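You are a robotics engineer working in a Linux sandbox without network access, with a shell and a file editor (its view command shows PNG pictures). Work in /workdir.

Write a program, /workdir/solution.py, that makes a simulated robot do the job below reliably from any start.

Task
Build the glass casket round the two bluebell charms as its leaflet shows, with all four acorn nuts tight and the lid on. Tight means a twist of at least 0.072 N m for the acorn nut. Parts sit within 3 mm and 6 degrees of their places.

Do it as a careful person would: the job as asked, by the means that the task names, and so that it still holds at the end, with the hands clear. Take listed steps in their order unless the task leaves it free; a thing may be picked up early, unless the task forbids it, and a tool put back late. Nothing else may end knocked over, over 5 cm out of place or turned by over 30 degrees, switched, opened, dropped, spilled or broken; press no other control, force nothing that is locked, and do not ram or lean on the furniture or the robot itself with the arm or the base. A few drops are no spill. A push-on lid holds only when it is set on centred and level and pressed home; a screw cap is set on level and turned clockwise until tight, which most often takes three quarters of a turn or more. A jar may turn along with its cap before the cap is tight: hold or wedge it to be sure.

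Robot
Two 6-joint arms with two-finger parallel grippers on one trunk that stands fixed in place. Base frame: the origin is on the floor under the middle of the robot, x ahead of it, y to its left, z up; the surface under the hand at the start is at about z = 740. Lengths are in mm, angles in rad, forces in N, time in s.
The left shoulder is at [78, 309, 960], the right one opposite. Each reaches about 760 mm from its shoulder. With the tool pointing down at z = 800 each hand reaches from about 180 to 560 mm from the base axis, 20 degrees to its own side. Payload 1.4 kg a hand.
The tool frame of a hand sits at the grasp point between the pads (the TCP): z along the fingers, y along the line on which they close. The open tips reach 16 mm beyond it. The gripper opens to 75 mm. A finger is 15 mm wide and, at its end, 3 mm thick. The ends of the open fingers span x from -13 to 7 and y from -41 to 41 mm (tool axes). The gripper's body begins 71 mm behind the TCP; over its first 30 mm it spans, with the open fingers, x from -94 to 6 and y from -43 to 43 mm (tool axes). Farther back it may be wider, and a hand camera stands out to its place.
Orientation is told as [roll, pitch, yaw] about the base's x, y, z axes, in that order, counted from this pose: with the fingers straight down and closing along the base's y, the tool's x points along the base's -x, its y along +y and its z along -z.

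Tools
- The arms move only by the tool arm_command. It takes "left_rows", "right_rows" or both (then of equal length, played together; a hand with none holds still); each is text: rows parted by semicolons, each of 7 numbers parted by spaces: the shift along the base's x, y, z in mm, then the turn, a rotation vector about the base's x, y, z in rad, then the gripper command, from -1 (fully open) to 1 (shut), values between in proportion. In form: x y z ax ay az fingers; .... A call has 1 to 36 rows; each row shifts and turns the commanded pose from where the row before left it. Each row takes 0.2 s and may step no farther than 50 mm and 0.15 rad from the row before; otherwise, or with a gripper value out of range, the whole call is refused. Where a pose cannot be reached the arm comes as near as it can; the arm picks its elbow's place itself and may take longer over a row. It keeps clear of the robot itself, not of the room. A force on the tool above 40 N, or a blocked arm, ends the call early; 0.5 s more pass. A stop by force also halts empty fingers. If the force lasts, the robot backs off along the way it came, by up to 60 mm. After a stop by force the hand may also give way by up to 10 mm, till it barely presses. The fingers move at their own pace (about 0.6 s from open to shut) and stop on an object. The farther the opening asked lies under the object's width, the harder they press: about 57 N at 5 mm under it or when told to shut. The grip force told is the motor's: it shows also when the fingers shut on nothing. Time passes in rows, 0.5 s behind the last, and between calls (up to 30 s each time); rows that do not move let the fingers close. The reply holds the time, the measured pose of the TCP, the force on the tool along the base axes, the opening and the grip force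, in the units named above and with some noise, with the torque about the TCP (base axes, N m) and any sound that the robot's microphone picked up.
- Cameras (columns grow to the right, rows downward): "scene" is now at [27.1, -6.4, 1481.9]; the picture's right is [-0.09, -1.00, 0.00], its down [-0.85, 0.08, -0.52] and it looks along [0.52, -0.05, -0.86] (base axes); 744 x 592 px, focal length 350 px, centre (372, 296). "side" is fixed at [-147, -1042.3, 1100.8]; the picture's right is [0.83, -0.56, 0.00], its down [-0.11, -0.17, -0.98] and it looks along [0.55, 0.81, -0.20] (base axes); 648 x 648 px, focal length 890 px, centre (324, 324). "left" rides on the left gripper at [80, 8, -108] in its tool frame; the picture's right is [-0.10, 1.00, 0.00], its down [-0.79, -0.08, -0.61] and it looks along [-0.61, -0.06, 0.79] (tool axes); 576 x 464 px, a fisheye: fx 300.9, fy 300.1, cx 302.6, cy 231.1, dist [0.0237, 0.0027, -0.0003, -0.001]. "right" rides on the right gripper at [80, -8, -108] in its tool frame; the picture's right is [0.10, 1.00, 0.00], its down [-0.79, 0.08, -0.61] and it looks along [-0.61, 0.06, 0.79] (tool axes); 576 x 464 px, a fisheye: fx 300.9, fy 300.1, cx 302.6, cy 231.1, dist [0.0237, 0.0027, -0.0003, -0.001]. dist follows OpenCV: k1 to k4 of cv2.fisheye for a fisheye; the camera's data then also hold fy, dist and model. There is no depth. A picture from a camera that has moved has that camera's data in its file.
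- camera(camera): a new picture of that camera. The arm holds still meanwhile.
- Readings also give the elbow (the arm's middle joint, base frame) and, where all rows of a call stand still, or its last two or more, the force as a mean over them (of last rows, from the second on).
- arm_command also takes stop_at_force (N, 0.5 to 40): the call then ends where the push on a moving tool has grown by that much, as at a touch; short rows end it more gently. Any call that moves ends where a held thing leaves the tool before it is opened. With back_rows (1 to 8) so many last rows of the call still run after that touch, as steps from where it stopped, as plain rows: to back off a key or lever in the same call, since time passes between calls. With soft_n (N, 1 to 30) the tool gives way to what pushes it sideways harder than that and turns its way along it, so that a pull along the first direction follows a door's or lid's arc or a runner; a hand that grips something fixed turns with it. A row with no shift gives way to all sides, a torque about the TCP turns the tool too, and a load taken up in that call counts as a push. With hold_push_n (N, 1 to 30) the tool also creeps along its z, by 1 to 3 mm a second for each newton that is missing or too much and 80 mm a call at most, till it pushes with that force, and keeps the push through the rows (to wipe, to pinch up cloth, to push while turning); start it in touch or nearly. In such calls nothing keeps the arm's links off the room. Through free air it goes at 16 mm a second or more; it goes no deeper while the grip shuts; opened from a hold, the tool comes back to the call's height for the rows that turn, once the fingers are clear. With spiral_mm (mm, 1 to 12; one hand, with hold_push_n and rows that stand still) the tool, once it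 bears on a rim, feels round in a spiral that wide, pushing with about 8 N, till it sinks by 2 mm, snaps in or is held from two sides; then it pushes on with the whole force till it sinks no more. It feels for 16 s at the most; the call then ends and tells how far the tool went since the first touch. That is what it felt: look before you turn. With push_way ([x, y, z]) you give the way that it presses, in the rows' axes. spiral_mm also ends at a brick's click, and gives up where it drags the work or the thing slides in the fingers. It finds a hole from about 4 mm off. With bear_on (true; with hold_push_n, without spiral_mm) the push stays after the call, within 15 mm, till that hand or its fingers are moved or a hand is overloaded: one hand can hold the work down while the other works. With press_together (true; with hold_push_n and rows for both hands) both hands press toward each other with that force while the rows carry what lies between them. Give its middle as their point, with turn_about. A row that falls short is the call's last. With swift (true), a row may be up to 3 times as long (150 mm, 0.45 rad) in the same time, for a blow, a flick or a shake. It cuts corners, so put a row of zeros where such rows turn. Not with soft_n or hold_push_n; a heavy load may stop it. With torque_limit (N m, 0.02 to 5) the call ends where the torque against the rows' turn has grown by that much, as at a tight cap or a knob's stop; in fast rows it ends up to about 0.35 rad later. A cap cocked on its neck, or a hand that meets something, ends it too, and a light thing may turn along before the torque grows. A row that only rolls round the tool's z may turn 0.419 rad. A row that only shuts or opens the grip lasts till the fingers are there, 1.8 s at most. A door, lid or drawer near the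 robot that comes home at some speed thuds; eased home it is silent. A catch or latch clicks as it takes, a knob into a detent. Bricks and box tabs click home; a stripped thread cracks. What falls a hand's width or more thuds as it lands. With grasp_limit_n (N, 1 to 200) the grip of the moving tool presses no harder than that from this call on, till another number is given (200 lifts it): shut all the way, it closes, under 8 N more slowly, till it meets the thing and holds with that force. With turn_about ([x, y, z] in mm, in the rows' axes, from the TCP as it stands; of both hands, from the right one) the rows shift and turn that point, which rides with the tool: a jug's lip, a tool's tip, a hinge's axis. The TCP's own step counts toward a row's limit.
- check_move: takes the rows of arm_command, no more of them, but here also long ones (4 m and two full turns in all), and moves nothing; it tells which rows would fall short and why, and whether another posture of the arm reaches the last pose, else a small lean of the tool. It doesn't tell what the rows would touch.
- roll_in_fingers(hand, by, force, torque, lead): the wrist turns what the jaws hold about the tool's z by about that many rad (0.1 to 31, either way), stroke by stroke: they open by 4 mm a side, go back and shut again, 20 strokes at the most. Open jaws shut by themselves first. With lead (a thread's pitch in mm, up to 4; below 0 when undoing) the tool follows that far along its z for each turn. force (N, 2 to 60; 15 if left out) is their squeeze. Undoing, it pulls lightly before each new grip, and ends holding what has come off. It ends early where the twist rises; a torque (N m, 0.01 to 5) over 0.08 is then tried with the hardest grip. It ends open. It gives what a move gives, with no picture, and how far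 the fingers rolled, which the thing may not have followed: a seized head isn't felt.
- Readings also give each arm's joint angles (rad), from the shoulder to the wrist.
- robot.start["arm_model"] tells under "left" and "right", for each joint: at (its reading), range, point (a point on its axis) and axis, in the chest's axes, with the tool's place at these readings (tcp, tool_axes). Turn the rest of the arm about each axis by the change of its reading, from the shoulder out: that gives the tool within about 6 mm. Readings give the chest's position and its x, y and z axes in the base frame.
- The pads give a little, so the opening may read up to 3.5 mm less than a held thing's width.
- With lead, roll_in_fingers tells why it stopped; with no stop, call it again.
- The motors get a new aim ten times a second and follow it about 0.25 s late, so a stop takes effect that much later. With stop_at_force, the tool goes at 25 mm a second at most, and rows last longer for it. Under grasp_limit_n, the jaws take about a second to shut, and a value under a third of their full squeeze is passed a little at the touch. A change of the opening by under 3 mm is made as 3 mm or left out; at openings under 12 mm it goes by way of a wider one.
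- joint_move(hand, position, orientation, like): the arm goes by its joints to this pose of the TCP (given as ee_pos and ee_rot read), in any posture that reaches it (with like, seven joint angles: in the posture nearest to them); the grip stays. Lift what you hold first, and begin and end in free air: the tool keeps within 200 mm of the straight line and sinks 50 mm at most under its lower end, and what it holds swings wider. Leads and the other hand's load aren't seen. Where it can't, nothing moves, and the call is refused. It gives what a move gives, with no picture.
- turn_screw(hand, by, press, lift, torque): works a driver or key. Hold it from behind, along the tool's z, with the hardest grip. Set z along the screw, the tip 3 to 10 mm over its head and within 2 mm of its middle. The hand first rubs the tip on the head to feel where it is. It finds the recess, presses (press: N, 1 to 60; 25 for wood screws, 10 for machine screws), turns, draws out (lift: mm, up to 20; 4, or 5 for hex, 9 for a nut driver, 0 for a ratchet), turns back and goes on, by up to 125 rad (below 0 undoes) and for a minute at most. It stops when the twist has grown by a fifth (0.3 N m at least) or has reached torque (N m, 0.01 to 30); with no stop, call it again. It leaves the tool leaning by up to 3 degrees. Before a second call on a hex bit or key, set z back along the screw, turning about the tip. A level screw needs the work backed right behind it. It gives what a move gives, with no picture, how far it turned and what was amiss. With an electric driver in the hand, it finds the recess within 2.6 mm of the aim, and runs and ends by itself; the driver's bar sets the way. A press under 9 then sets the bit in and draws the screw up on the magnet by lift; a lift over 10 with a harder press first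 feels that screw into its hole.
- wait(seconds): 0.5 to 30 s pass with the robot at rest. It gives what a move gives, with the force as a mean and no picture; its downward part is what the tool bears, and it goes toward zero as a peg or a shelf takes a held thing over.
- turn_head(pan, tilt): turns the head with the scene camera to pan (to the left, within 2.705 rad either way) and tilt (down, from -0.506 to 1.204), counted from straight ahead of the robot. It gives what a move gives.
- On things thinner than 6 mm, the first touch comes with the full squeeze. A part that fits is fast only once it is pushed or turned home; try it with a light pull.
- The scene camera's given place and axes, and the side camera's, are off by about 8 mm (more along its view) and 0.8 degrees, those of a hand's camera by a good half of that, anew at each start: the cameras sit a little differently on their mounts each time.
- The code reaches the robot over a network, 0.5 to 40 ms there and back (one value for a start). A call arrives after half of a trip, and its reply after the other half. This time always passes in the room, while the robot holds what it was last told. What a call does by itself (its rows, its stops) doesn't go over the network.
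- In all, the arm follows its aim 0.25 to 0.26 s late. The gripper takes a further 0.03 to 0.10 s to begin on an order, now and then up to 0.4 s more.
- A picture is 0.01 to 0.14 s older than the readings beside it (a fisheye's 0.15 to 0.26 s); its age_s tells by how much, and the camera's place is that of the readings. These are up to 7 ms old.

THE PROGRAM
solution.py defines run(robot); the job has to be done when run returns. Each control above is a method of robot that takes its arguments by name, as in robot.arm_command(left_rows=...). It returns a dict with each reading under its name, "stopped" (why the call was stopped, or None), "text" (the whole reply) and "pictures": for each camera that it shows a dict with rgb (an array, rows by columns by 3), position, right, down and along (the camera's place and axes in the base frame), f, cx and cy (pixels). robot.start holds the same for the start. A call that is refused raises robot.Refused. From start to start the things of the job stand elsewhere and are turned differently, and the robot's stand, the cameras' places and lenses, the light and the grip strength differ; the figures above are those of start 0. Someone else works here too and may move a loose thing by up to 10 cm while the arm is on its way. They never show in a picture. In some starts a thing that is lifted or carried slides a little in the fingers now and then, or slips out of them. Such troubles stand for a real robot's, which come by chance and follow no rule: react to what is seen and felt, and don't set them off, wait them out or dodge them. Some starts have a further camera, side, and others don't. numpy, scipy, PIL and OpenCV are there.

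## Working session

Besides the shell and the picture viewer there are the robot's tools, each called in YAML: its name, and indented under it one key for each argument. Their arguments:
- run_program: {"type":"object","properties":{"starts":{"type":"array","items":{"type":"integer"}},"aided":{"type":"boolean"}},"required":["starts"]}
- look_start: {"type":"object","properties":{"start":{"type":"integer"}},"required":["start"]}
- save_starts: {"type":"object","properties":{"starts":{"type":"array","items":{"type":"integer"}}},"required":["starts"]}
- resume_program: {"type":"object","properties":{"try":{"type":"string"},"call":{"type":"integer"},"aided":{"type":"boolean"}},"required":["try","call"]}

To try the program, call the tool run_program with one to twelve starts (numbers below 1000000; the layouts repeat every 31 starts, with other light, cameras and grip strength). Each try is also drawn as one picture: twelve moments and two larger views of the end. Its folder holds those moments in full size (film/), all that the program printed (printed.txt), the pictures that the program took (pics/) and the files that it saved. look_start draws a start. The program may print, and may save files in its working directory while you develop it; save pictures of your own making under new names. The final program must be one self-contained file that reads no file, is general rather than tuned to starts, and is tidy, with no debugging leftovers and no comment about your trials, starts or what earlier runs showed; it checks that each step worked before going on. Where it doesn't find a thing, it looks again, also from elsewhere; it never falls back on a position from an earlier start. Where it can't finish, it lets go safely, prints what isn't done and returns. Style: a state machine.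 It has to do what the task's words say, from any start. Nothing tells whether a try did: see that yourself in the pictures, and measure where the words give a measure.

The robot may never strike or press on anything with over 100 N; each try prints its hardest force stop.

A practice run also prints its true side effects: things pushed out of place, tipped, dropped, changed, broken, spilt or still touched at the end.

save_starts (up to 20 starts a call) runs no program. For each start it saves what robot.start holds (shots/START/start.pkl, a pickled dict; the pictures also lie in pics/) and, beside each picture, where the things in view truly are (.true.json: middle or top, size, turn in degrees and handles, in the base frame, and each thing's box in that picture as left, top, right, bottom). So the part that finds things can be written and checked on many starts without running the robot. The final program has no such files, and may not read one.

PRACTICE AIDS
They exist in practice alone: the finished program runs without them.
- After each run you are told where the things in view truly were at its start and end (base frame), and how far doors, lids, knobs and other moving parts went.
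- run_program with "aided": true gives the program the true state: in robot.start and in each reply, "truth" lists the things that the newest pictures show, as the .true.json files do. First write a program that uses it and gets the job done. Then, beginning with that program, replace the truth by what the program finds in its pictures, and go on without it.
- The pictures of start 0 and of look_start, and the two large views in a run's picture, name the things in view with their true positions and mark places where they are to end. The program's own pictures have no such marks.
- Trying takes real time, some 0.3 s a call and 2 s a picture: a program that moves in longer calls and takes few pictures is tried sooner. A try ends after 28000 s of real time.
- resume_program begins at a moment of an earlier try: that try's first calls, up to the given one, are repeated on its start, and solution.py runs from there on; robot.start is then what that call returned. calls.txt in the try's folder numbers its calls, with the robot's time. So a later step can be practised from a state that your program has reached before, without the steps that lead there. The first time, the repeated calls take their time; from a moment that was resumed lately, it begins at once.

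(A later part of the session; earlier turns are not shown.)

```bash
cd /workdir; cat src/j_nuts.py
```

```text
# ---------------------------------------------------------------- the acorn nuts

NUT_SEAT, THREAD, LEAD = POST_TOP + RIM_THICK, 4.4, 0.7
NUT_GRIPS = upright_nut_grips([0])
RIM_BARS = [(x, y) for x in (-25, 0, 25) for y in (-37.5, 37.5)] + [(x, y) for x in (-57.5, 57.5) for y in (-8, 8)]
SPINNING_GRIP, TIGHTENING_GRIP, TIGHT = 11, 40, 0.105
FREE_TURNS = 5.7


def stood_up(grip, spots):
    """Poses in which a lying nut, held with this grip, can be let go to stand: upright, or so nearly that it rights itself."""
    for lean in np.arange(0, 21, 5) * DEG:
        T = pose(ry(lean * np.sign(grip.pose[0, 2])), (0, 0, 6.2 * np.sin(lean)))
        if apply(T @ grip.pose, BULK_POINTS)[:, 2].min() > 9:
            for (spot, cost), yaw in itertools.product(spots, np.arange(18) * np.pi / 9):
                yield flat(*spot, TABLE, yaw) @ T, cost + 20 * lean


class Fastener(Gatherer):
    """Stands the nuts up, starts them on their studs, runs them down and tightens them."""

    def stud_place(self, stud):
        return apply(self.base.pose, (*stud, NUT_SEAT))

    def stud_arm(self, stud):
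        arm = self.nearest_arm(self.stud_place(stud))
        if not self.stroke_range(arm, stud):
            raise Astray("a stud is out of reach")
        return arm

    def on_stud(self, stud, yaw, height=0.0):
        """Pose of a hand that holds a nut that high over the rim."""
        return flat(*self.stud_place(stud) + height * UP, yaw) @ NUT_GRIPS[0].pose

    def stroke_range(self, arm, stud):
        """The hand's yaws, in clockwise order, through the longest stroke that it can make round a stud."""
        yaws = arm.azimuth(self.stud_place(stud)) + np.arange(120, -121, -7.5) * DEG
        fine = [min(arm.spare(self.on_stud(stud, yaw, z)) for z in (-5, 27)) > 10
                and self.scene.clearance(placed(arm.side, self.on_stud(stud, yaw), BULK_POINTS), [arm.held]) > 1 for yaw in yaws]
        runs = [[yaw for yaw, _ in run] for good, run in itertools.groupby(zip(yaws, fine), lambda entry: entry[1]) if good]
        return max((run for run in runs if len(run) > 5), key=len, default=[])

    def uprighting(self, nut, arms):
        """A plan that stands a lying nut where one of the arms can take it from straight above."""
        ways = [(0, arm, grip) for arm in arms for grip in NUT_GRIPS[::2]]
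        spots = [(T[:2, 3], cost + onward_cost(ways, T)) for T, cost in self.spots(nut, 12, arms)]
        return plan(self, nut, lambda grip: stood_up(grip, spots), UPRIGHTING_GRIPS)

    def laying_ready(self, nut):
        """A plan that lays a lying nut down so that it can be stood up next."""
        choices = [grip for grip in UPRIGHTING_GRIPS if -0.55 < grip.tilt < 0 or grip.tilt > 0.75]
        poses = self.resting_poses(nut, [(0, arm, grip) for arm in self.arms for grip in choices])[:120]
        return plan(self, nut, [(T, cost + pick_cost(self, Thing("nut", T), [nut], choices)) for T, cost in poses])

    def plan_nut(self, nut, stud):
        """A plan that takes a nut upright to a stud, after standing it up and bringing it near as needed."""
        arm = self.stud_arm(stud)
        start = self.on_stud(stud, self.stroke_range(arm, stud)[1])
        for k in range(7):
            if not nut.studied:
                self.study(nut)
            if stands(nut):
                chosen = plan(self, nut, lambda grip: [(start @ inv(grip.pose), 0)], NUT_GRIPS, [arm])
                if chosen is not None and chosen.cost < 25 + 5 * k:
                    return chosen
                staging = None
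            else:
                staging = self.uprighting(nut, [arm]) or self.uprighting(nut, self.arms) or self.laying_ready(nut)
            staging = staging or plan(self, nut, self.resting_poses(nut, arms=[arm])) or plan(self, nut, self.resting_poses(nut))
            if staging is None:
                self.free(nut)
            else:
                self.shift_to(nut, staging)
        raise Trouble("a nut does not come to stand within reach")

    def turn(self, arm, stud, yaws, height, **options):
        return arm.send([forward(arm.side, arm.motors(self.on_stud(stud, yaw, height))) for yaw in yaws], **options)

    def twist_felt(self, arm):
        return self.reply[arm.name + "_wrist_torque"][2]

    def held_over(self, arm, stud):
        """Looks where the held nut is, counted from its seat on a stud."""
        arm.send([], hold=1)
        view = arm.look()
        register(view, self.base, lifted=True)
        return (view.pose @ inv(arm.mount) @ arm.hold)[:3, 3] - self.stud_place(stud)

    def start_nut(self, arm, stud):
        """Sets the held nut on its stud and gives it the first stroke. Lets go only where it is seen to be on the stud."""
        nut, yaws = arm.held, self.stroke_range(arm, stud)[1:]
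        for attempt in range(3):
            seat = inv(self.base.pose) @ self.on_stud(stud, yaws[0]) @ arm.hold
            seat[:3, 3] = (*stud, NUT_SEAT)
            goal = self.line_up(arm, seat, THREAD + 4 + 2 * attempt, 0.5)
            height = THREAD + press_down(arm, shift(z=THREAD) @ goal, 0, beyond=3)
            say('   on stud', height, dif(goal, arm.pose))
            axis = shift(*self.stud_place(stud))
            stroke = [axis @ flat(0, 0, height - 7, yaw - yaws[0]) @ inv(axis) @ goal for yaw in yaws]
            arm.send([forward(arm.side, arm.motors(T)) for T in stroke])
            miss, low = self.held_over(arm, stud), arm.pose
            caught = norm(miss[:2]) < 3.5 and height > THREAD - 2.5
            say('   started', miss, caught)
            if not caught:
                arm.rise(8, 4)
                caught = self.held_over(arm, stud)[2] - miss[2] < 3
                say('   pulled', caught, dif(low, arm.pose), arm.push)
                if caught:
                    press_down(arm, low, 0, beyond=1)
            if caught:
                nut.turned, nut.tried, arm.held = yaws[0] - yaws[-1], [], None
                self.base.parts[nut] = flat(*stud, NUT_SEAT, 0)
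                self.base.put(self.base.pose)
                self.lift_off(arm, stud, yaws[-1])
                return
            arm.rise(20, 6)
        raise Trouble("a nut does not go on its stud")

    def lift_off(self, arm, stud, yaw):
        arm.grip = 1 - NUT_GRIPS[0].opening / 37.5
        self.turn(arm, stud, [yaw], 1, hold=3)
        self.turn(arm, stud, [yaw], 27, hold=0)

    def hover(self, arm, stud, yaw):
        """Brings the open hand just above a stud and looks. Tells how far the casket has been shifted and turned."""
        arm.grip = 1 - NUT_GRIPS[0].opening / 37.5
        arm.travel(self.on_stud(stud, yaw, 27))
        arm.regain_aim()
        return self.find_casket(arm)

    def find_casket(self, arm):
        before, view, self.base.anchor = self.base.pose, arm.look(), None
        if not sight(self, view, self.base, 12, 0.25) and not sight(self, view, self.base, within=110, turn=0.8):
            raise Lost(self.base)
        step = between(before, self.base.pose)
        return norm(step[:2]), abs(step[5])

    def regrip(self, arm, nut, stud, yaw, force):
        """From just above a nut on its stud, comes down and shuts the hand on it. Gives the hand's height."""
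        height = max(THREAD - LEAD * nut.turned / (2 * np.pi), 0) * 0.5 + 2.8
        arm.glide(self.on_stud(stud, yaw, height + 2), hold=1)
        arm.settle(self.on_stud(stud, yaw, height), (1.5, 1.5, 1.2), 1.0 * DEG, 3)
        arm.relax()
        if not 9 < arm.shut(force) < 16:
            self.lift_off(arm, stud, yaw)
            raise Lost(nut, "is not on its stud")
        return height

    def run_down(self, nut, stud):
        """Spins a started nut most of the way down with a light grip, unless the casket begins to turn along."""
        arm = self.stud_arm(stud)
        yaws = self.stroke_range(arm, stud)
        while nut.drags < 2 and nut.turned + yaws[0] - yaws[-1] < 2 * np.pi * FREE_TURNS:
            shifted, turned = self.hover(arm, stud, yaws[0])
            if shifted > 12:
                raise Trouble("the casket has been moved")
            if turned > 3 * DEG:
                nut.drags += 1
            else:
                self.turn(arm, stud, yaws, self.regrip(arm, nut, stud, yaws[0], SPINNING_GRIP) - 7)
                say('   stroke', self.twist_felt(arm), arm.gap, arm.force)
                nut.turned += yaws[0] - yaws[-1]
                self.lift_off(arm, stud, yaws[-1])
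            yaws = self.stroke_range(arm, stud) or yaws

    def plan_steadying(self, arm, stud, shunned):
        """A short stroke, and a pose in which the other hand's shut fingers bear on the rim well away from it. With their cost."""
        helper, yaws, poses = self.other(arm), self.stroke_range(arm, stud), []
        strokes = [yaws[i:i + 9] for i in range(0, max(len(yaws) - 8, 1), 2)] if yaws else []
        swept = [cKDTree(np.vstack([limb(arm.side, self.on_stud(stud, yaw, z)) for yaw in stroke[::4] for z in (2, 27)]))
                 for stroke in strokes]
        for (x, y), yaw, lean in itertools.product(RIM_BARS * bool(yaws), np.arange(24) * np.pi / 12, np.arange(-50, 51, 10) * DEG):
            T = hand_pose((0, 0, 0), heading(self.base.pose) + yaw, 0, lean)
            tips = apply(T, [(1, side, 16.5) for side in (-2.5, 2.5)])
            T[:3, 3] = self.stud_place((x, y)) - tips[tips[:, 2].argmin()]
            if norm(stud - (x, y)) > 90 and T[:2, 2] @ unit((self.stud_place(stud) - T[:3, 3])[:2]) > 0.3:
                askew = abs(np.cos(yaw) if abs(y) > 30 else np.sin(yaw))
                cost = reach_cost(helper, T) + 5 * askew + max(120 - norm(stud - (x, y)), 0) / 4
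                poses.append((cost + 15 * shunned.count((arm, (x, y))), (x, y), T))
        chosen = (np.inf, None, None, None)
        for cost, bar, T in sorted(poses, key=lambda entry: entry[0]):
            if cost >= chosen[0]:
                break
            points = np.vstack([limb(helper.side, shift(z=z) @ T) for z in (0, 40)])
            apart = [tree.query(points)[0].min() for tree in swept]
            cost += max(110 - max(apart), 0) / 3 + room_cost(helper, T, 0, self.scene.one("rim"))
            if max(apart) > 33 and cost < chosen[0]:
                chosen = (cost, strokes[np.argmax(apart)], bar, inv(self.base.pose) @ T)
        return chosen

    def plan_tightening(self, nut, stud):
        """Which arm turns, through which yaws, and where the other one bears on the casket. What failed before is shunned."""
        cost, yaws, bar, bearing, arm = min(((*self.plan_steadying(arm, stud, nut.tried), arm) for arm in self.arms), key=lambda way: way[0])
        if cost == np.inf:
            raise Astray("no way to steady the casket")
        say('   steady', arm.name[0], stud, bar, round(cost))
        return arm, yaws, bar, bearing

    def steady(self, helper, bearing):
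        """Sets the shut fingers on the rim and bears down."""
        helper.grip = 1.0
        helper.travel(above(helper, self.base.pose @ bearing, 40))
        sight(self, helper.look(), self.base, 12, 0.25)
        helper.settle(shift(z=10) @ self.base.pose @ bearing, (1.5, 1.5, 3), 1.5 * DEG, 4)
        self.base.anchor = None
        miss = press_down(helper, self.base.pose @ bearing, 3, beyond=4)
        say('   helper', miss, dif(self.base.pose @ bearing, helper.pose), helper.force)
        if abs(miss) > 3.5:
            raise Trouble("the %s hand misses the rim" % helper.name)

    def tighten(self, nut, stud):
        """Turns a nut in small steps until it is felt to be tight, while the other hand holds the casket down."""
        arm, yaws, bar, bearing = self.plan_tightening(nut, stud)
        helper, (shifted, turned) = self.other(arm), self.hover(arm, stud, yaws[0])
        if shifted > 12 or turned > 6 * DEG:
            raise Trouble("the casket has been moved")
        nut.tried.append((arm, bar))
        arm.busy = helper.busy = True
        self.steady(helper, bearing)
        drag, start = [], self.base.pose
        for yaw in yaws:
            self.turn(arm, stud, [yaw], 27)
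            drag.append(self.twist_felt(arm))
        say('   drag', np.round(drag, 3))
        tight = TIGHT + max(np.median(drag[1:]), 0.025)
        for _ in range(50):
            self.turn(arm, stud, yaws[::-1], 27)
            self.find_casket(arm)
            slip = between(start, self.base.pose)
            if norm(slip[:2]) > 12 or abs(slip[5]) > 8 * DEG:
                raise Trouble("the casket slips from under the %s hand" % helper.name)
            height, felt = self.regrip(arm, nut, stud, yaws[0], TIGHTENING_GRIP), []
            for yaw in yaws:
                self.turn(arm, stud, [yaw], height - 5)
                felt.append(self.twist_felt(arm))
                if len(felt) > 2 and min(felt[-2:]) > tight:
                    break
            say('   felt', felt, arm.gap)
            self.lift_off(arm, stud, yaw)
            if min(felt[-2:]) > tight:
                helper.rise(40)
                arm.busy = helper.busy = False
                return
        raise Trouble("a nut does not get tight")
```

```bash
cd /workdir; cat src/g_handling.py src/g_survey.py
```

```text
# ---------------------------------------------------------------- ways to hold the parts

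TIP_CORNERS = np.array([(6.7, 0, 16.8), (-4.2, 0, 16.2)])
TILTS = np.arange(-35, 46, 5) * DEG
QUARTERS = np.arange(4) * np.pi / 2
HALVES = QUARTERS[::2]
COVERS = ("rim", "lid")


class Grip:
    """The tool's pose on a thing, with the width between the pads and the opening to come in with.

    The fingertips go no lower than `floor`; at 0, they feel for what the thing lies on.
    """

    def __init__(self, point, yaw, tilt, depth, floor, width, opening, force, cost=0.0, lean=0.0):
        T = hand_pose((0, 0, 0), yaw, tilt, lean)
        T[:3, 3] = point - T[:3, :3] @ (1, 0, 16.5 - depth)
        T[2, 3] += max(floor - apply(T, TIP_CORNERS)[:, 2].min(), 0)
        self.pose, self.tilt, self.width, self.opening, self.force, self.cost = T, tilt, width, opening, force, cost
        self.feels = apply(T, TIP_CORNERS)[:, 2].min() < 0.01 and floor == 0


def grips(thing):
    if thing.kind == "base":
        return [Grip((x, y, 47), yaw, tilt, 12, 0, 12, 34, 60, abs(tilt) * 10)
                for x, y in STUDS for yaw in QUARTERS for tilt in TILTS]
    if thing.kind == "cushion":
        return [Grip((0, 0, 6), yaw, tilt, 4, 2, 58, 75, 35, abs(tilt - 0.1) * 10) for yaw in HALVES for tilt in TILTS]
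    if thing.kind == "charm":
        across = [Grip((0, 0, 3), yaw + turn, tilt, 4.5, 0, 34, 46, 25, abs(tilt) * 10 + abs(turn) * 2)
                  for yaw in HALVES for turn in np.arange(-45, 46, 15) * DEG for tilt in TILTS]
        # From the disc's far side to the tip of the bail.
        along = [Grip(rz(turn) @ (15 * np.cos(turn) - 6, -15 * np.sin(turn), 3), yaw + turn + np.pi / 2, tilt, 4.5, 0, 34, 66, 25,
                      abs(tilt) * 10 + 8 + abs(turn) * 15) for yaw in HALVES for turn in np.arange(-15, 16, 5) * DEG for tilt in TILTS]
        return across + along
    if thing.kind == "lid":
        return [Grip((0, 0, 21), yaw, tilt, 7, 12, 14, 34, 40, abs(tilt) * 10 + 6 * abs(np.cos(yaw)))
                for yaw in np.arange(12) * np.pi / 6 for tilt in TILTS]
    if thing.kind == "rim":
        bars = [(x, y, 0) for x in (-15, 0, 15) for y in (37.5, -37.5)]
        bars += [(x, y, np.pi / 2) for x in (57.5, -57.5) for y in (-15, 0, 15)]
        floor = -4 if thing.place[2] > TABLE + 8 else 0
        return [Grip((x, y, 2), along + yaw, tilt, 5, floor, 13, 24, 60, abs(tilt) * 8 + np.hypot(x, y) / 15 - 2.5)
                for x, y, along in bars for yaw in HALVES for tilt in TILTS]
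    if thing.kind == "nut":
        return upright_nut_grips(TILTS) if stands(thing) else LYING_NUT_GRIPS
    return [Grip((0, 0, PANE_HEIGHT - 7), yaw, tilt, 8, 0, 3, 20, 50, abs(tilt) * 10) for yaw in HALVES for tilt in TILTS]


def seating_grips(thing):
    """The grips from which the camera sees well enough how a part goes to its seat."""
    choices = [grip for grip in grips(thing) if thing.kind != "charm" or abs(grip.tilt) < 21 * DEG and grip.opening < 50]
    for grip in choices if thing.kind in COVERS else ():
        grip.cost += max(grip.tilt / DEG - 20, 0)
    return choices


def rail_grips(lean=0.0):
    """Grips on the rack's rails. One that leans must be light, or it would tip the rack."""
    return [Grip((0, (k - 1.5) * PANE_PITCH, 15), yaw, tilt, 4, 10, 15.8, 30, 8 if lean else 40, abs(tilt) * 10, lean)
            for k in range(4) for yaw in HALVES for tilt in TILTS]


def casket_grips():
    """Grips on the middle of a bar of the seated rim, to slide the casket by."""
    bars = [(0, y, 0) for y in (37.5, -37.5)] + [(x, 0, np.pi / 2) for x in (57.5, -57.5)]
    return [Grip((x, y, POST_TOP + 2), along + yaw, tilt, 4, 0, 13, 24, 40, abs(tilt) * 10)
            for x, y, along in bars for yaw in HALVES for tilt in TILTS if abs(tilt) < (0.2 if x else 0.45)]


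def rake_grips(rim):
    """Grips near the end of one of the rim's bars, with the fingers pointing along it. A short bar needs a deeper one."""
    tilts, deep = np.arange(35, 56, 4) * DEG, -4 if rim.place[2] > TABLE + 8 else -1.5
    return [Grip((-39.5 * s, y, 2.7), (1 - s) * np.pi / 2, tilt, 0, -1.5, 13, 24, 60)
            for s in (1, -1) for y in (37.5, -37.5) for tilt in tilts] + [
            Grip((x, -19 * s, 2.7), s * np.pi / 2, tilt, 3.5, deep, 13, 24, 60, 15)
            for s in (1, -1) for x in (57.5, -57.5) for tilt in tilts]


def upright_nut_grips(tilts):
    return [Grip((0, 0, 4), yaw, tilt, 5.5, 0, 12.8, 26, 30, abs(tilt) * 10)
            for yaw in np.arange(24) * np.pi / 12 for tilt in tilts]


def lying_nut_grip(yaw, skew, tilt, aside=0.0):
    """A grip across a lying nut. `pointing` tells how far the fingers lean toward its flat end."""
    width = 12.8 * np.cos(skew) + 16 * abs(np.sin(skew))
    grip = Grip(rz(yaw + skew) @ (aside, 0, 6.4), yaw + skew, tilt, 7, 0, 12.8, width + 14, 30, abs(tilt) * 4 + abs(skew) * 15 + abs(aside))
    grip.pointing = -tilt * np.cos(yaw) * (skew == aside == 0)
    if skew == aside == 0:
        grip.pose[0, 3] -= apply(grip.pose, TIP_CORNERS)[:, 0].min() + NUT_MIDDLE - 0.6 if grip.pointing > 0.2 else 2
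    grip.pose = inv(lying((0, 0), 0, 0)) @ grip.pose
    return grip


LYING_NUT_GRIPS = [lying_nut_grip(*way) for way in itertools.product(HALVES, np.arange(-80, 81, 20) * DEG, TILTS)]
LYING_NUT_GRIPS += [lying_nut_grip(*way) for way in itertools.product(HALVES, np.arange(-80, 91, 10) * DEG, TILTS[1::3], (-3, 3))]
UPRIGHTING_GRIPS = [grip for grip in LYING_NUT_GRIPS if grip.pointing > 0.4]


def edge_grips(nut):
    """Shallow grips on a nut that lies against a board, with one fingertip on that board."""
    choices = [copy.copy(grip) for grip in grips(nut)]
    for grip in choices:
        grip.pose = inv(nut.pose) @ shift(z=BOARD) @ nut.pose @ grip.pose
    return choices


class Plan:
    def __init__(self, arm, grip, target, cost):
        self.arm, self.grip, self.target, self.cost = arm, grip, target, cost


def reach_cost(arm, T, lift=15):
    """How near the arm is to the end of its reach at a pose, and that much above it."""
    spare = arm.spare(T)
    if spare >= 8:
        spare = min(spare, arm.spare(shift(z=lift) @ T))
    return np.inf if spare < 8 or arm.distance(T[:3, 3]) < 130 else max(45 - spare, 0) ** 2 / 150


def seating_cost(arm, T):
    return 2 * reach_cost(arm, T, 60)


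def failure_cost(arm, grip, thing):
    return 6 * sum(other is arm and norm(between(failed.pose, grip.pose)[3:]) < 0.22 for other, failed in thing.failures)


def room_cost(arm, T, gap, thing, ignore=()):
    """How tight it is for the hand to come down to a pose."""
    points = placed(arm.side, T, hand_points(gap))
    if thing.kind in ("charm", "nut"):
        points[:, 2] = np.maximum(points[:, 2], points[:, 2].min() + 5)
    ignore = [thing, *thing.parts, *ignore]
    room = min(arm.scene.clearance(points + (0, 0, z), ignore, table=False) for z in (0, 12, 30))
    room = min(room, apply(T, BULK_POINTS)[:, 2].min() - TABLE - 5)
    return np.inf if room < 0.5 else max(7 - room, 0) ** 2 / 4


def pick_cost(rig, thing, ignore=(), choices=None):
    """How hard it is to pick a thing up, at best."""
    picks = [(grip.cost + reach_cost(arm, thing.pose @ grip.pose), arm, grip) for arm in rig.arms for grip in choices or grips(thing)]
    least = np.inf
    for cost, arm, grip in sorted(picks, key=lambda pick: pick[0]):
        if cost < least:
            least = min(least, cost + room_cost(arm, thing.pose @ grip.pose, grip.opening, thing, ignore))
    return least


def plan(rig, thing, targets, choices=None, arms=None, end_cost=reach_cost):
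    """The best arm and grip to bring a thing to one of the targets (pose, cost), or None."""
    chosen, least, picks = None, np.inf, []
    for arm, grip in itertools.product(arms or rig.arms, grips(thing) if choices is None else choices):
        picks.append((grip.cost + failure_cost(arm, grip, thing) + reach_cost(arm, thing.pose @ grip.pose), arm, grip))
    for cost, arm, grip in sorted(picks, key=lambda pick: pick[0]):
        if cost >= least:
            break
        cost += room_cost(arm, thing.pose @ grip.pose, grip.opening, thing)
        if cost >= least:
            continue
        ends = [(cost + extra + end_cost(arm, target @ grip.pose), target)
                for target, extra in (targets(grip) if callable(targets) else targets) if cost + extra < least]
        for total, target in sorted(ends, key=lambda end: end[0])[:60]:
            if total >= least:
                break
            total += room_cost(arm, target @ grip.pose, grip.width + 6, thing)
            if total < least:
                chosen, least = Plan(arm, grip, target, total), total
    return chosen


def endings(rig, thing, targets, choices, count=30):
    """The best ways to hold a thing at the targets: (cost, arm, grip)."""
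    ways = sorted(((grip.cost + extra + seating_cost(arm, target @ grip.pose), arm, grip, target)
                   for arm, grip, (target, extra) in itertools.product(rig.arms, choices, targets)), key=lambda way: way[0])
    found = []
    for cost, arm, grip, target in ways:
        if cost == np.inf or len(found) == count:
            break
        cost += room_cost(arm, target @ grip.pose, grip.width + 6, thing)
        if cost < np.inf:
            found.append((cost, arm, grip))
    return found


def onward_cost(ways, T):
    return min((cost + reach_cost(arm, T @ grip.pose) for cost, arm, grip in ways), default=np.inf)


# ---------------------------------------------------------------- picking up and setting down

def above(arm, T, height):
    return arm.within_reach(shift(z=height) @ T, 8)


def grasp(arm, thing, grip):
    """Comes down on a thing from just above, and shuts the hand on it."""
    goal, touches = thing.pose @ grip.pose, grip.feels and (thing.kind == "nut" or slant(thing.pose) < 3 * DEG)
    if arm.glide(shift(z=4) @ goal, hold=1):
        raise Trouble("the hand met something over the " + thing.kind)
    if touches:
        arm.settle(shift(z=2.5) @ goal, (1.2, 1.2, 2.5), 1.0 * DEG, 4)
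        high = press_down(arm, goal, 0, beyond=6)
        say('   touch', high, dif(goal, arm.pose))
        if high > {"nut": 6.5, "charm": 5}.get(thing.kind, 3.5):
            raise Trouble("the fingers came down on the " + thing.kind)
    else:
        arm.settle(goal, (1.5, 1.5, 1.0), 1.0 * DEG, 5)
        arm.relax()
    gap = arm.shut(grip.force)
    if not max(grip.width - 5, 1) < gap < grip.opening - 6:
        release(arm, grip.opening)
        raise Lost(thing, "was missed by the fingers")
    hold = inv(arm.pose) @ shift(z=(arm.pose[2, 3] - goal[2, 3]) * touches) @ thing.pose
    hold[1, 3] -= apply(hold, grip.pose[:3, 3])[1]
    arm.held, arm.hold, arm.least_gap, thing.anchor = thing, hold, 0.55 * gap, None


def release(arm, opening, rise=45):
    arm.held = None
    arm.open_to(opening)
    arm.rise(rise, 15)


def press_down(arm, goal, press=3.0, beyond=8.0, follow=True):
    """Lowers the hand until it bears on something or is beyond the goal. Tells how far above the goal it ends."""
    if arm.pose[2, 3] - goal[2, 3] > 9:
        arm.glide(shift(z=4) @ goal, pace=6, hold=1)
    heights = [np.inf, arm.pose[2, 3]]
    for _ in range(14 + int(press / 2)):
        move = (goal[:3, 3] - arm.pose[:3, 3]) * (follow and arm.push < 4)
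        stopped = arm.nudge((*np.clip(move[:2], -0.7, 0.7), -2.5), hold=1)
        heights.append(arm.pose[2, 3])
        bears = (arm.push > 7.5 + press or arm.force[2] > 13 + 1.5 * press) and heights[-3] - heights[-1] < 1.6
        if stopped or bears or heights[-1] < goal[2, 3] - beyond:
            break
    return heights[-1] - goal[2, 3]


def wiggle(arm, radius):
    """Works the hand round in a small spiral and back to its middle, keeping its push."""
    u = np.arange(1, 25) / 24
    size, angle = radius * np.minimum(np.sqrt(u / 0.7), (1 - u) / 0.3), 8 * np.pi * u
    arm.send([moved(arm.aim, np.array([r * np.cos(a), r * np.sin(a), 0, 0, 0, r / 300 * np.sin(2.3 * a)]))
              for r, a in zip(size, angle)], hold=1)


# ---------------------------------------------------------------- knowing where everything is

LARGE = ("base", "cushion", "rack", "rim", "lid")
PANES = ("long pane", "short pane")
SMALL = {"charm": 2, "nut": 4}
HEAD_VIEWS = ((0, 0.95), (-0.4, 1.05), (0.4, 1.05), (0, 0.7))
LEAST_SCORE = {"charm": 0.27, "nut": 0.8}


class Surveyor(Rig):
    """Finds the large things with the head's camera, and the small ones with those of the hands."""

    def __init__(self, robot):
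        super().__init__(robot)
        self.head_error, self.forgotten = np.eye(4), []

    @property
    def base(self):
        return self.scene.one("base")

    def carrier(self, thing):
        return next((other for other in self.scene.things if thing in other.parts), None)

    def nearest_arm(self, place):
        return min(self.arms, key=lambda arm: arm.distance(place))

    def head_view(self, pan, tilt):
        for arm in self.arms:
            if not arm.parked:
                arm.park()
        self.call("turn_head", pan=pan, tilt=tilt)
        view = View(self.robot.camera(camera="scene")["pictures"]["scene"])
        view.pose = self.head_error @ view.pose
        return view

    def take_stock(self):
        for angles in HEAD_VIEWS:
            found = lay_out(self.head_view(*angles))
            missing = [kind for kind in LARGE if not found.all(kind)]
            if not missing:
                self.scene.things, self.scene.outline = found.things, found.outline
                return
        raise Trouble("not found: " + ", ".join(missing))

    def calibrate_arms(self):
        """Calibrates both arms, and brings what only the head has seen into line with what they saw."""
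        large = self.scene.all(*LARGE)
        surveyed = {thing: thing.pose for thing in self.scene.things}
        outline = np.c_[self.scene.outline, np.zeros(len(self.scene.outline))]
        for arm in self.arms:
            calibrate(self, arm, [self.base] + sorted(set(large) - {self.base}, key=lambda thing: arm.distance(thing.place))[:2])
            seen = [thing for thing in large if thing.anchor is not None]
            if len(seen) < 2:
                raise Trouble("the %s hand's camera does not find the parts" % arm.name)
            change = rigid_match(np.array([surveyed[thing][:3, 3] for thing in seen]), np.array([thing.place for thing in seen]))
            for thing in self.scene.things:
                if thing.anchor is None and thing.kind not in ("slab", "guard") and self.carrier(thing) is None:
                    thing.put(change @ surveyed[thing])
            self.scene.outline = apply(change, outline)[:, :2].astype(np.float32)
        self.head_error, self.calibrated = change @ self.head_error, True
        self.scene.one("rim board").put(shift(z=TABLE - self.scene.one("rim").place[2]) @ self.scene.one("rim").pose)

    def review(self, angles=HEAD_VIEWS[0], radius=150):
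        """Finds anew, with the head's camera, the large things that have been moved. Gives the rest of the picture."""
        view, held, shown = self.head_view(*angles), [arm.held for arm in self.arms], []
        for thing in self.scene.all(*LARGE):
            if thing in held or self.carrier(thing) is not None:
                continue
            others = [other for other in self.scene.things if other not in (thing, *thing.parts)
                      and other.kind not in SMALL and (other.kind, thing.kind) != ("rim board", "rim")]
            chart, paint = chart_of(self.scene, view, others, 0), paint_of(thing)
            here, fit = chart.locate(paint, thing.pose, 12, 0.08), chart.locate(paint, thing.pose, radius, np.pi / 2)
            say('   review', thing.kind, here.score, fit.score, dif(thing.pose, fit.pose))
            if here.score < 0.5 and fit.score > max(here.score + 0.12, 0.4):
                thing.put(fit.pose)
                thing.anchor = None
                if thing.kind == "rim" and norm((thing.place - self.scene.one("rim board").place)[:2]) > 40:
                    thing.put(chart.locate(paint, shift(z=TABLE - thing.place[2]) @ thing.pose, 20, 0.1).pose)
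            elif here.score > 0.4:
                shown += [apply(here.pose @ inv(thing.pose), body) for body in thing.bodies()]
        return view.without(*shown, margin=1)

    def overviews(self, arm):
        """Poses from which a hand's camera looks down on the table."""
        poses = [hand_pose(shoulder(arm.side) + rz(azimuth) @ (r, 0, z), azimuth + turn, tilt)
                 for azimuth in np.arange(-40, 81, 15) * DEG * -arm.side for r in (240, 330, 420, 510) for z in (-40, 60)
                 for turn in (0, 1.3, -1.3) for tilt in (0, 0.3)]
        return [T for T in poses if arm.spare(T) > SPARE and T[0, 3] > 200 and arm.room(T) > 30]

    def is_new(self, kind, place, but=None, share=1.0):
        return all(norm((thing.middle - place)[:2]) > share * (14, 26, 30)[(thing.kind, kind).count("charm")]
                   for thing in self.scene.all(*SMALL) if thing is not but)

    def is_frame(self, place):
        """Whether brass that is seen at a place belongs to the lid, the rim or a pane."""
        return any(thing.distance(place[None])[0] < 1.5 for thing in self.scene.all("lid", "rim", *PANES))

    def strangers(self, view, but=None, close=True, everywhere=False):
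        """Nuts and charms in a picture that are not known yet, as (kind, place); and the view that was searched."""
        low = self.scene.all(*SMALL, "nut board")
        chart = chart_of(self.scene, view, [thing for thing in self.scene.things if thing not in low], 3 if close else 1, everywhere)
        for board in self.scene.all("nut board") if close else ():
            fit = refine([chart.view.showing(40 * chart.tints["table"])], board.shape, board.pose, (3, 3, 0.01, 1e-4, 1e-4, 0.01), 4)
            board.pose = fit.pose if fit.score > 0.3 else board.pose
        found = []
        for _, kind, place in chart.small_things(close):
            if everywhere:
                for _ in range(2):
                    place = view.on_level(view.pixel(place), levels_at(self.scene, place, 0)[-1] + 9)
            room = self.scene.free_around(place[None], low + self.scene.all(*PLATES, *PANES) * everywhere)[0]
            if abs(place[1]) < 560 and room > 1 and self.is_new(kind, place, but):
                found.append((kind, place))
        return found, chart.view

    def missing(self):
        return [kind for kind, count in SMALL.items() for _ in range(count - len(self.scene.all(kind)))]

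    def search_table(self, centre, dropped=False):
        """Looks over the table, first near that place, until all charms and nuts are known."""
        found, blanks = self.strangers(self.review(), close=False)[0], []
        spots = GRID[self.scene.free_around(GRID, self.scene.all(*SMALL, *PLATES, *PANES)) > 4]
        weight = 1 / (1 + (norm(spots - centre[:2], axis=1) / 150) ** 2)
        poses = [(arm, T) for arm in self.arms if arm.held is None for T in self.overviews(arm)]

        def overlooked(view, margin):
            return np.all([overlooks(view, spots + margin * corner) for corner in CORNERS], axis=0)

        def gain(arm, T):
            arm.open_view.pose = T @ arm.mount
            return weight[overlooked(arm.open_view, 8)].sum() * (0.6 if arm.parked else 1)

        for k in range(16):
            say('overview', k, [(k, p[:2].round()) for k, p in found])
            for kind, place in found:
                fresh = self.is_new(kind, place) and sum(norm(place - blank) < 20 for blank in blanks) < 2
                if self.missing() and fresh and not self.take_in(kind, place):
                    blanks.append(place)
            if not self.missing():
                return
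            if k == 6:
                found = self.strangers(self.review(HEAD_VIEWS[1]), close=False)[0]
                continue
            arm, T = poses.pop(np.argmax([gain(*entry) for entry in poses]))
            arm.grip = -1.0
            arm.travel(T)
            found, view = self.strangers(arm.look(), everywhere=dropped or k > 3)
            weight[overlooked(arm.open_view, 8)] *= 0.3
            weight[overlooked(view, 14)] *= 0.1
        raise Trouble("not found: a " + " and a ".join(self.missing()))

    def take_in(self, kind, place):
        """Studies what may be a charm or nut, and keeps it if it is one."""
        thing = self.scene.add(kind, flat(*place[:2], levels_at(self.scene, place, 0.1)[-1], 0))
        try:
            self.study(thing, SMALL)
        except Lost:
            self.scene.things.remove(thing)
            return False
        for other in self.forgotten:
            if other.kind == thing.kind and norm(other.middle - thing.middle) < 15:
                thing.failures = other.failures
        kin = [other for other in self.scene.all(thing.kind) if other is not thing]
        if len(kin) == SMALL[thing.kind]:
            # One too many: one of the others has been moved since it was seen.
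            loose = [other for other in kin if self.carrier(other) is None]
            self.scene.things.remove(min(loose or [thing], key=lambda other: norm(other.place - thing.place)))
        return True

    def study(self, thing, kinds=()):
        """Looks at a charm or nut from two sides, to tell how it lies and which of the kinds it is."""
        views, free, upright = [], [arm for arm in self.arms if arm.held is None], stands(thing) and not kinds
        for turn in (0.7, -0.9):
            _, T, arm = min(((*arm.overlook(thing.middle, turn), arm) for arm in free),
                            key=lambda way: way[0] + 0.1 * way[2].distance(thing.middle) + 1000 * bool(views and way[2] is not views[0].arm))
            if T is None:
                raise Lost(thing, "cannot be looked at")
            arm.grip = -1.0
            arm.travel(T)
            views.append(arm.look())
            place, spread = thing.middle, 8
            if len(views) == 1 or not thing.studied:
                near = [other for _, other in self.strangers(views[-1], thing)[0] if norm(other - place) < 45]
                place, spread = min(near, key=lambda other: norm(other - thing.middle), default=place), 18
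            thing.studied, hope = False, 0
            for kind in kinds or [thing.kind]:
                fit = fit_nut(self.scene, views, place, spread, upright) if kind == "nut" else fit_charm(self.scene, views, place, spread)
                say('   study', arm.name[0], kind, fit.score, fit.pose is not None and show(fit.pose), place[:2].round())
                merit = fit.score / LEAST_SCORE[kind] / (1 if kinds else 0.85)
                hope = max(hope, merit)
                if merit > 1 and self.is_new(kind, fit.pose[:3, 3], thing, 0.6) and not self.is_frame(Thing(kind, fit.pose).middle):
                    thing.become(kind, fit.pose)
                    thing.studied, thing.views = True, views
                    break
            if hope < 0.5:
                break
        if not thing.studied:
            raise Lost(thing)

    def look_at(self, place, turn, distance=110):
        """A picture of a place by the nearer of the free hands."""
        arm = min(self.arms, key=lambda arm: (arm.held is not None, arm.distance(place)))
        arm.grip = -1.0
        arm.travel(arm.viewpoint(place, turn, distance=distance))
        return arm.look()

    def find_again(self, thing):
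        """Seeks a large part that has been moved or has fallen."""
        fits = []
        for angles, turn in zip(HEAD_VIEWS, (0.3, -0.9, 1.0)):
            self.review(angles, 250)
            view = self.look_at(thing.place + 15 * UP, turn, 130)
            apart = view if thing is self.base else view.without(*self.base.bodies())
            if thing.kind in ("base", "rack") and (sight(self, apart, thing, 25) or sight(self, apart, thing, within=110, turn=np.pi / 2)):
                return
            fits.append(fit_anyhow(self.scene, view, thing, thing.place))
            say('   anyhow', thing.kind, fits[-1].score, fits[-1].pose is not None and show(fits[-1].pose))
            if best(fits).score > 0.5 - 0.08 * len(fits):
                thing.put(best(fits).pose)
                thing.anchor = None
                if rests(thing.kind, thing.pose):
                    thing.put(flat(*thing.place[:2], rest_level(thing.pose), heading(thing.pose)))
                    sight(self, apart, thing)
                return
        raise Lost(thing, "is not found")
```

```bash
cd /workdir; cat src/h_worker.py
```

```text
# ---------------------------------------------------------------- fetching and seating parts

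RADIUS = {"charm": 36, "nut": 22}


class Worker(Surveyor):
    """Handles single parts, looking before each grasp and each fit."""

    site = attempt = None

    def confirm(self, view, thing):
        """Corrects a part's pose by a look from just above it. Tells how far off it was."""
        before, carrier = thing.pose, self.carrier(thing)
        if carrier is not None:
            if not sight(self, view, carrier) and not sight(self, view, carrier, within=110):
                raise Lost(carrier)
            spread = (2, 0.3, 0.05, 0.01, 0.002, 0.005) if thing.kind in PANES else (1, 1, 0.3, 0.01, 0.01, 0.02)
            fit = refine([view.brass(400) if thing.kind == "charm" else view], thing.shape, thing.pose, spread, 4, axes=thing.pose[:3, :3])
            say('   confirm', thing.kind, fit.score, dif(thing.pose, fit.pose))
            thing.pose, found = fit.pose, fit.score > 0.18
        elif thing.kind == "nut":
            found = self.confirm_nut(view, thing)
        elif thing.kind == "charm":
            view = view.lit(thing.place)
            starts = slide(view, thing.shape, [thing.pose], span_of(view, thing.middle, 6))
            fit = best(refine([view], thing.shape, T, (3, 3, 1, 0.002, 0.002, 0.03), 4, thing.pose) for T in starts)
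            say('   confirm charm', fit.score, fit.pose is not None and dif(thing.pose, fit.pose))
            found = fit.score > 0.18
            thing.pose = fit.pose if found else thing.pose
        elif rests(thing.kind, thing.pose):
            found = sight(self, view, thing, 25)
        else:
            fit = search(view, thing.shape, thing.pose, 25)
            found = fit.score > 0.25
            thing.put(fit.pose if found else thing.pose)
        if not found:
            raise Lost(thing)
        return norm(thing.place - before[:3, 3])

    def confirm_nut(self, view, nut):
        match, move = outline_match(view.brass(), nut.pose, span_of(view, nut.middle, 6))
        line = view.ray(view.pixel(nut.middle) + move) @ view.pose[:3, :3].T
        miss = np.cross(line, np.cross(view.pose[:3, 3] - nut.middle, line))
        say('   confirm nut', match, miss)
        if match < 0.35:
            return False
        nut.views = nut.views + [view]
        fit = fit_nut(self.scene, nut.views, nut.middle, 7, stands(nut))
        say('   refit nut', fit.score, dif(nut.pose, fit.pose))
        if fit.pose[:3, 2] @ nut.pose[:3, 2] < 0.9:
            nut.pose = fit.pose
            raise Trouble("a nut lies otherwise than it seemed to")
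        nut.pose = shift(*miss[:2]) @ nut.pose
        return True

    def take_hold(self, thing, plan):
        arm, grip = plan.arm, plan.grip
        say('take', thing.kind, arm.name, 'tilt', round(grip.tilt / DEG), 'cost', plan.cost, show(thing.pose), '->', show(plan.target))
        arm.grip, self.attempt = 1 - grip.opening / 37.5, (thing, plan)
        for _ in range(3):
            arm.travel(above(arm, thing.pose @ grip.pose, {"nut": 28, "charm": 28, "rack": 60}.get(thing.kind, 42)))
            if self.confirm(arm.look(), thing) < 8:
                break
        if arm.spare(thing.pose @ grip.pose) < 3:
            raise Trouble("the %s is out of reach" % thing.kind)
        grasp(arm, thing, grip)
        arm.plan, arm.origin, arm.sliding, arm.returns = plan, thing.pose, False, 0
        return arm

    def fetch(self, thing, plan):
        """Picks a part up the way that the plan says, and lifts it clear."""
        arm, carrier = self.take_hold(thing, plan), self.carrier(thing)
        if carrier is not None:
            seat, carrier.anchor = carrier.parts.pop(thing), None
            if carrier.kind == "rack":
                thing.groove = seat
        if thing.kind == "charm" or stands(thing):
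            self.measure_hold(arm)
        arm.rise(30)
        return arm

    def measure_hold(self, arm):
        """Looks where a charm or nut has come to sit between the pads, while its height is still known."""
        arm.send([], hold=1)
        thing, view = arm.held, arm.look()
        T = arm.pose @ arm.hold
        fit = refine([view.brass(400) if thing.kind == "charm" else view], thing.shape, T, (2, 0.3, 0.1, 0.005, 0.005, 0.04), 6,
                     axes=rz(heading(arm.pose @ pose(DOWN))))
        say('   gripped', thing.kind, fit.score, fit.count, dif(arm.hold, inv(arm.pose) @ fit.pose))
        if fit.score > 0.2:
            arm.hold = inv(arm.pose) @ fit.pose

    def check_hold(self, arm, view, loose=1.0):
        """Corrects the pose of the held part, which may have slid down or swung between the pads."""
        thing, T = arm.held, arm.pose @ arm.hold
        if thing.kind in (*PANES, "nut"):
            return
        spread, axes = np.array((3, 1, 3, 0.03, 0.05, 0.02)) * loose, arm.pose[:3, :3]
        if thing.kind == "charm":
            view, spread, axes = view.brass(400), (0.3, 0.2, 0.5, 0.005, 0.02, 0.01), rz(heading(arm.pose @ pose(DOWN)))
        elif facing(view, T) < 0.35:
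            spread = spread / 5
        fit, pads = refine([view], thing.shape, T, spread, 6, axes=axes), arm.pose @ shift(1, 0, 13)
        starts = [shift(z=-drop) @ pads @ pose(ry(swing)) @ inv(pads) @ T
                  for drop in np.arange(0, 9, 1.5) for swing in np.arange(-24, 25, 3) * DEG]
        starts = [start for start in starts if facing(view, start) > 0.05]
        rivals = [refine([view], thing.shape, start, spread, 6, axes=axes) for start in slide(view, thing.shape, starts, 1)[:8]]
        rival = best(rival for rival in rivals if facing(view, rival.pose) > 0.04)
        say('   hold', thing.kind, fit.score, fit.count, dif(arm.hold, inv(arm.pose) @ fit.pose), rival.score, rival.count, rival.pose is not None and dif(fit.pose, rival.pose))
        if rival.score > fit.score + 0.07 and rival.score * rival.count > 1.1 * fit.score * fit.count:
            fit = rival
        if fit.score > 0.2 and (fit is rival or thing.kind != "charm"):
            arm.hold = inv(arm.pose) @ fit.pose

    def set_down(self, arm, target):
        """Sets the held part on the table or its board."""
        thing = arm.held
        arm.travel(above(arm, target @ inv(arm.hold), 25))
        if thing.kind not in SMALL:
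            self.check_hold(arm, arm.look(), 1 + (thing.kind == "rim"))
            if arm.spare(target @ inv(arm.hold)) < 5 or arm.room(target @ inv(arm.hold), table=False) < -3:
                arm.hold = inv(arm.plan.grip.pose)
            arm.settle(above(arm, target @ inv(arm.hold), 10), (1.5, 1.5, 4), 1.5 * DEG, 3)
        press_down(arm, target @ inv(arm.hold), 0)
        say('   down', dif(target, arm.pose @ arm.hold))
        release(arm, arm.plan.grip.opening)
        if thing.kind != "nut" or stands(thing):
            thing.put(flat(*thing.place[:2], target[2, 3] if thing.kind == "rim" else TABLE, heading(thing.pose)))
        thing.studied = False

    def look_again(self, arm, thing):
        """Finds a large part that the hand has just let go of."""
        arm.send([], hold=1)
        view = arm.look()
        if not sight(self, view, thing, 25) and not sight(self, view, thing, within=60, turn=0.5):
            raise Lost(thing)

    def shift_to(self, thing, chosen):
        if chosen is None:
            raise Trouble("no way to move the " + thing.kind)
        self.set_down(self.fetch(thing, chosen), chosen.target)

    def peek(self, arm, hover):
        """Finds the casket from beside a pose in which the held part would hide it."""
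        aside = [arm.within_reach(shift(*side * unit(hover[:2, 1]), rise) @ hover) for rise in (15, 45) for side in (90, -90)]
        for T in sorted(aside, key=lambda T: 1000 * (arm.spare(T) < 8 or arm.room(T) < 12) + 10 * T[2, 3] + arm.distance(T[:3, 3]))[:2]:
            arm.travel(T)
            view = arm.look()
            self.check_hold(arm, view)
            if sight(self, view, self.base, 12, 0.25) or sight(self, view, self.base, within=110, turn=0.8):
                return
        raise Lost(self.base)

    def line_up(self, arm, seat, height, within, holder=None):
        """Brings the held part to that height over its seat in the casket, by looks. Gives the hand's pose at the seat."""
        holder, hides, clear = holder or self.base, arm.held.kind in COVERS, STUD_TOP + 3 - seat[2, 3]
        hover = max(height + 16, clear + 3)

        def goal(z):
            return shift(z=z) @ holder.pose @ seat @ inv(arm.hold)

        if hides:
            self.peek(arm, goal(hover))
        arm.travel(above(arm, goal(0), hover))
        for k in range(6):
            view = arm.look()
            self.check_hold(arm, view)
            if k == 0 and arm.held.kind in PANES:
                say('   offset', pane_offset(view, arm.held))
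                arm.hold = arm.hold @ shift(pane_offset(view, arm.held))
            if not sight(self, view, holder, 5 if k or hides else 12, 0.25) and not hides:
                raise Lost(holder)
            miss = between(arm.pose @ arm.hold, goal(height) @ arm.hold)
            say('   miss', miss[:3], miss[3:] / DEG)
            if k and norm(miss[:2]) < within * (0.9 + 0.1 * k) and abs(miss[5]) < within / 60 and abs(miss[2]) < 2.5:
                break
            if arm.spare(goal(0)) < 2:
                raise Trouble("the %s cannot be seated as it is held" % arm.held.kind)
            if k == 0:
                if height < clear - 3:
                    arm.settle(goal(clear + 1), (within, within, 2.5), 0.8 * DEG, 5)
                arm.glide(goal(height + 1), pace=6, hold=1)
            arm.settle(goal(height), (0.6 * within, 0.6 * within, 1.5), within / 90, 8)
            if arm.push > 10 and arm.pose[2, 3] > goal(height + 2)[2, 3]:
                # It bears on something, so it hangs lower in the fingers than it seemed to.
                height = arm.pose[2, 3] - goal(0)[2, 3] + 3
                say('   bears', height)
                arm.rise(5, 4)
            arm.send([], hold=1)
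        holder.anchor = None
        return goal(0)

    def insert(self, arm, seat, entry, within, press=3.0, holder=None):
        """Slides the held part to its seat. `entry` is how far above it the part begins to go in."""
        for attempt in range(3):
            goal = self.line_up(arm, seat, entry + 3 + 3 * attempt, within, holder)
            inside = shift(z=entry - (3 if entry < 20 else 6.5)) @ goal
            short = press_down(arm, inside, 1, beyond=1)
            say('   entry', short, dif(inside, arm.pose))
            for radius in (3.5, 5.0):
                if short > 0.5:
                    wiggle(arm, radius)
                    short = press_down(arm, inside, 2, beyond=1, follow=False)
                    say('   wiggle', short, dif(inside, arm.pose))
            if short <= 0.5:
                short = press_down(arm, goal, press)
                say('   end', short, dif(goal, arm.pose))
                if short < np.clip(entry / 3.5, 2, 4) and not self.beside_slot(arm, seat, goal, holder or self.base):
                    return arm.relax(9)
            arm.rise(entry + 14 + goal[2, 3] - arm.pose[2, 3], 6)
        raise Trouble("the %s does not go to its seat" % arm.held.kind)

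    def beside_slot(self, arm, seat, goal, holder):
        """Whether a pane has slid down beside its slot. The hand may also be off because the holder has given way."""
        if arm.held.kind not in PANES or norm((arm.pose - goal)[:2, 3]) < 3:
            return False
        sight(self, arm.look(), holder, 12, 0.25)
        say('   beside', dif(holder.pose @ seat, arm.pose @ arm.hold))
        return norm(between(holder.pose @ seat, arm.pose @ arm.hold)[:2]) > 3

    def inspect(self, arm, thing):
        """From above a part in the casket, and then from the side, looks how it sits. Gives its pose in the casket."""
        arm.send([], hold=1)
        views, roll = [], wrap(heading(arm.pose @ pose(DOWN)) - arm.azimuth(thing.place))
        for turn in (None, roll - 1.3 * np.sign(roll), roll / 2, -roll / 2):
            if turn is not None:
                arm.travel(arm.viewpoint(thing.middle, turn, distance=70))
            view = arm.look()
            # The rim hides too much of the base for that to be found.
            if thing.kind == "rim" or sight(self, view, self.base, 12, 0.25) or sight(self, view, self.base, within=60):
                views.append(view)
            if len(views) == 2:
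                break
        if not views:
            raise Lost(self.base)
        for view in views if thing.kind != "rim" else ():
            register(view, self.base)
        if thing.kind in PANES:
            spread, starts = (1, 1, 3, 0.02, 0.02, 0.005), [shift(z=z) @ thing.pose for z in range(0, 46, 3)]
        else:
            views = [view.lit(thing.place) for view in views]
            spread, starts = (3, 3, 2, 0.05, 0.05, 0.08), [thing.pose] + slide(views[0], thing.shape, [thing.pose], 16, True)
        fits = [refine(views, thing.shape, T, spread, 6) for T in starts]
        fit = best(fits) if best(fits).score > fits[0].score + 0.03 else fits[0]
        say('   inspect', thing.kind, fit.score, fit.count, dif(self.base.parts[thing], inv(self.base.pose) @ fit.pose))
        if fit.score < 0.18:
            del self.base.parts[thing]
            raise Lost(thing)
        return inv(self.base.pose) @ fit.pose

    def let_go(self, arm):
        """Lowers what the hand holds until it bears on something, and opens the hand."""
        drop = next((z for z in range(0, 300, 2) if arm.room(shift(z=-z) @ arm.pose) < 0), 0)
        press_down(arm, shift(z=-drop) @ arm.pose, 0)
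        release(arm, arm.plan.grip.opening, 60)

    def put_back(self, arm):
        """Returns the held part to where it can lie."""
        thing = arm.held
        if thing.kind in PANES:
            rack = self.scene.one("rack")
            self.insert(arm, thing.groove, 12, 0.9, 1, rack)
            release(arm, 14)
            rack.parts[thing] = thing.groove
        elif arm.sliding:
            release(arm, arm.plan.grip.opening, 60)
        elif thing is self.base or thing.kind == "rim" and rests("rim", arm.origin):
            self.set_down(arm, arm.origin)
        else:
            poses = [T for T, _ in self.resting_poses(thing) if reach_cost(arm, T @ inv(arm.hold)) < 5 and arm.room(T @ inv(arm.hold), table=False) > 5]
            if not poses:
                raise Trouble("no place to put the %s down" % thing.kind)
            self.set_down(arm, poses[0])

    def spots(self, thing, count=24, arms=None, yaw=0.0):
        """Poses at free places on the table that lie well for the arms, with what speaks against each."""
        casket = self.site or self.base
        free = np.minimum(self.scene.free_around(GRID, [thing]), casket.distance(np.c_[GRID, np.full(len(GRID), TABLE + 4)]) - 25)
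        if thing.kind in SMALL:
            free -= RADIUS[thing.kind]
        else:
            outline = apply(flat(0, 0, 0, yaw), frame(*thing.solids[:, 1, :2].max(0), 0, 16))[:, :2]
            cells = (GRID[:, None] + outline - GRID[0]) / GRID_PITCH
            chart = free.reshape(-1, int(np.ptp(GRID[:, 1]) / GRID_PITCH) + 1)
            free = np.minimum(free, map_coordinates(chart, cells.T, order=1).min(0) - 4)
        near = np.min([norm(GRID - shoulder(arm.side)[:2], axis=1) for arm in arms or self.arms], axis=0)
        far = np.max([norm(GRID - shoulder(arm.side)[:2], axis=1) for arm in self.arms], axis=0)
        cost = (np.maximum(near - 380, 0) + np.maximum(260 - near, 0)) / 25 + np.maximum(far - 400, 0) / 150
        cost += np.maximum(20 - free, 0) / 5 + np.maximum(70 - self.scene.inside(GRID), 0) / 12 * (thing.kind == "nut")
        cost[free < 0] = np.inf
        found = []
        for _ in range(count):
            i = cost.argmin()
            if cost[i] < np.inf:
                found.append((flat(*GRID[i], TABLE, yaw), cost[i]))
                cost[norm(GRID - GRID[i], axis=1) < 30] = np.inf
        return found

    def resting_poses(self, thing, ways=None, arms=None):
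        """Other poses on the table, with their costs; with `ways`, those from which one of these leads on."""
        yaws = np.arange(12) * np.pi / 6
        if thing.kind not in SMALL:
            poses = [(T @ pose(rz(turn)), cost) for yaw in yaws[:6] + heading(self.scene.one("rim board").pose)
                     for T, cost in self.spots(thing, 16, arms, yaw) for turn in HALVES]
        elif thing.kind == "nut" and not stands(thing):
            poses = [(lying(T[:2, 3], yaw, TABLE), cost) for T, cost in self.spots(thing, arms=arms) for yaw in yaws]
        else:
            poses = [(T @ pose(rz(yaw)), cost) for T, cost in self.spots(thing, arms=arms) for yaw in yaws]
        poses = [(T, cost + (0 if ways is None else onward_cost(ways, T)) + 10 * (norm(T[:3, 3] - thing.place) < 25)) for T, cost in poses]
        return sorted((entry for entry in poses if entry[1] < np.inf), key=lambda entry: entry[1])

    def put_aside(self, thing):
        if thing.kind in SMALL and not thing.studied:
            self.study(thing)
        self.shift_to(thing, plan(self, thing, self.resting_poses(thing)))

    def plan_for(self, thing, seats):
        """A plan that takes a part to one of its seats in the casket, if need be after laying it down elsewhere."""
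        targets = [(self.base.pose @ seat, 0) for seat in seats]
        for k in range(4):
            if thing.kind in SMALL and not thing.studied and self.carrier(thing) is None:
                self.study(thing)
            choices = seating_grips(thing)
            chosen = plan(self, thing, targets, choices, end_cost=seating_cost)
            if chosen is not None and (chosen.cost < 20 + 10 * k or self.carrier(thing) is not None):
                return chosen
            staging = plan(self, thing, self.resting_poses(thing, endings(self, thing, targets, choices)))
            if staging is not None:
                self.shift_to(thing, staging)
            elif chosen is not None:
                return chosen
            else:
                self.free(thing)
        raise Trouble("no way to bring the %s to its seat" % thing.kind)
```

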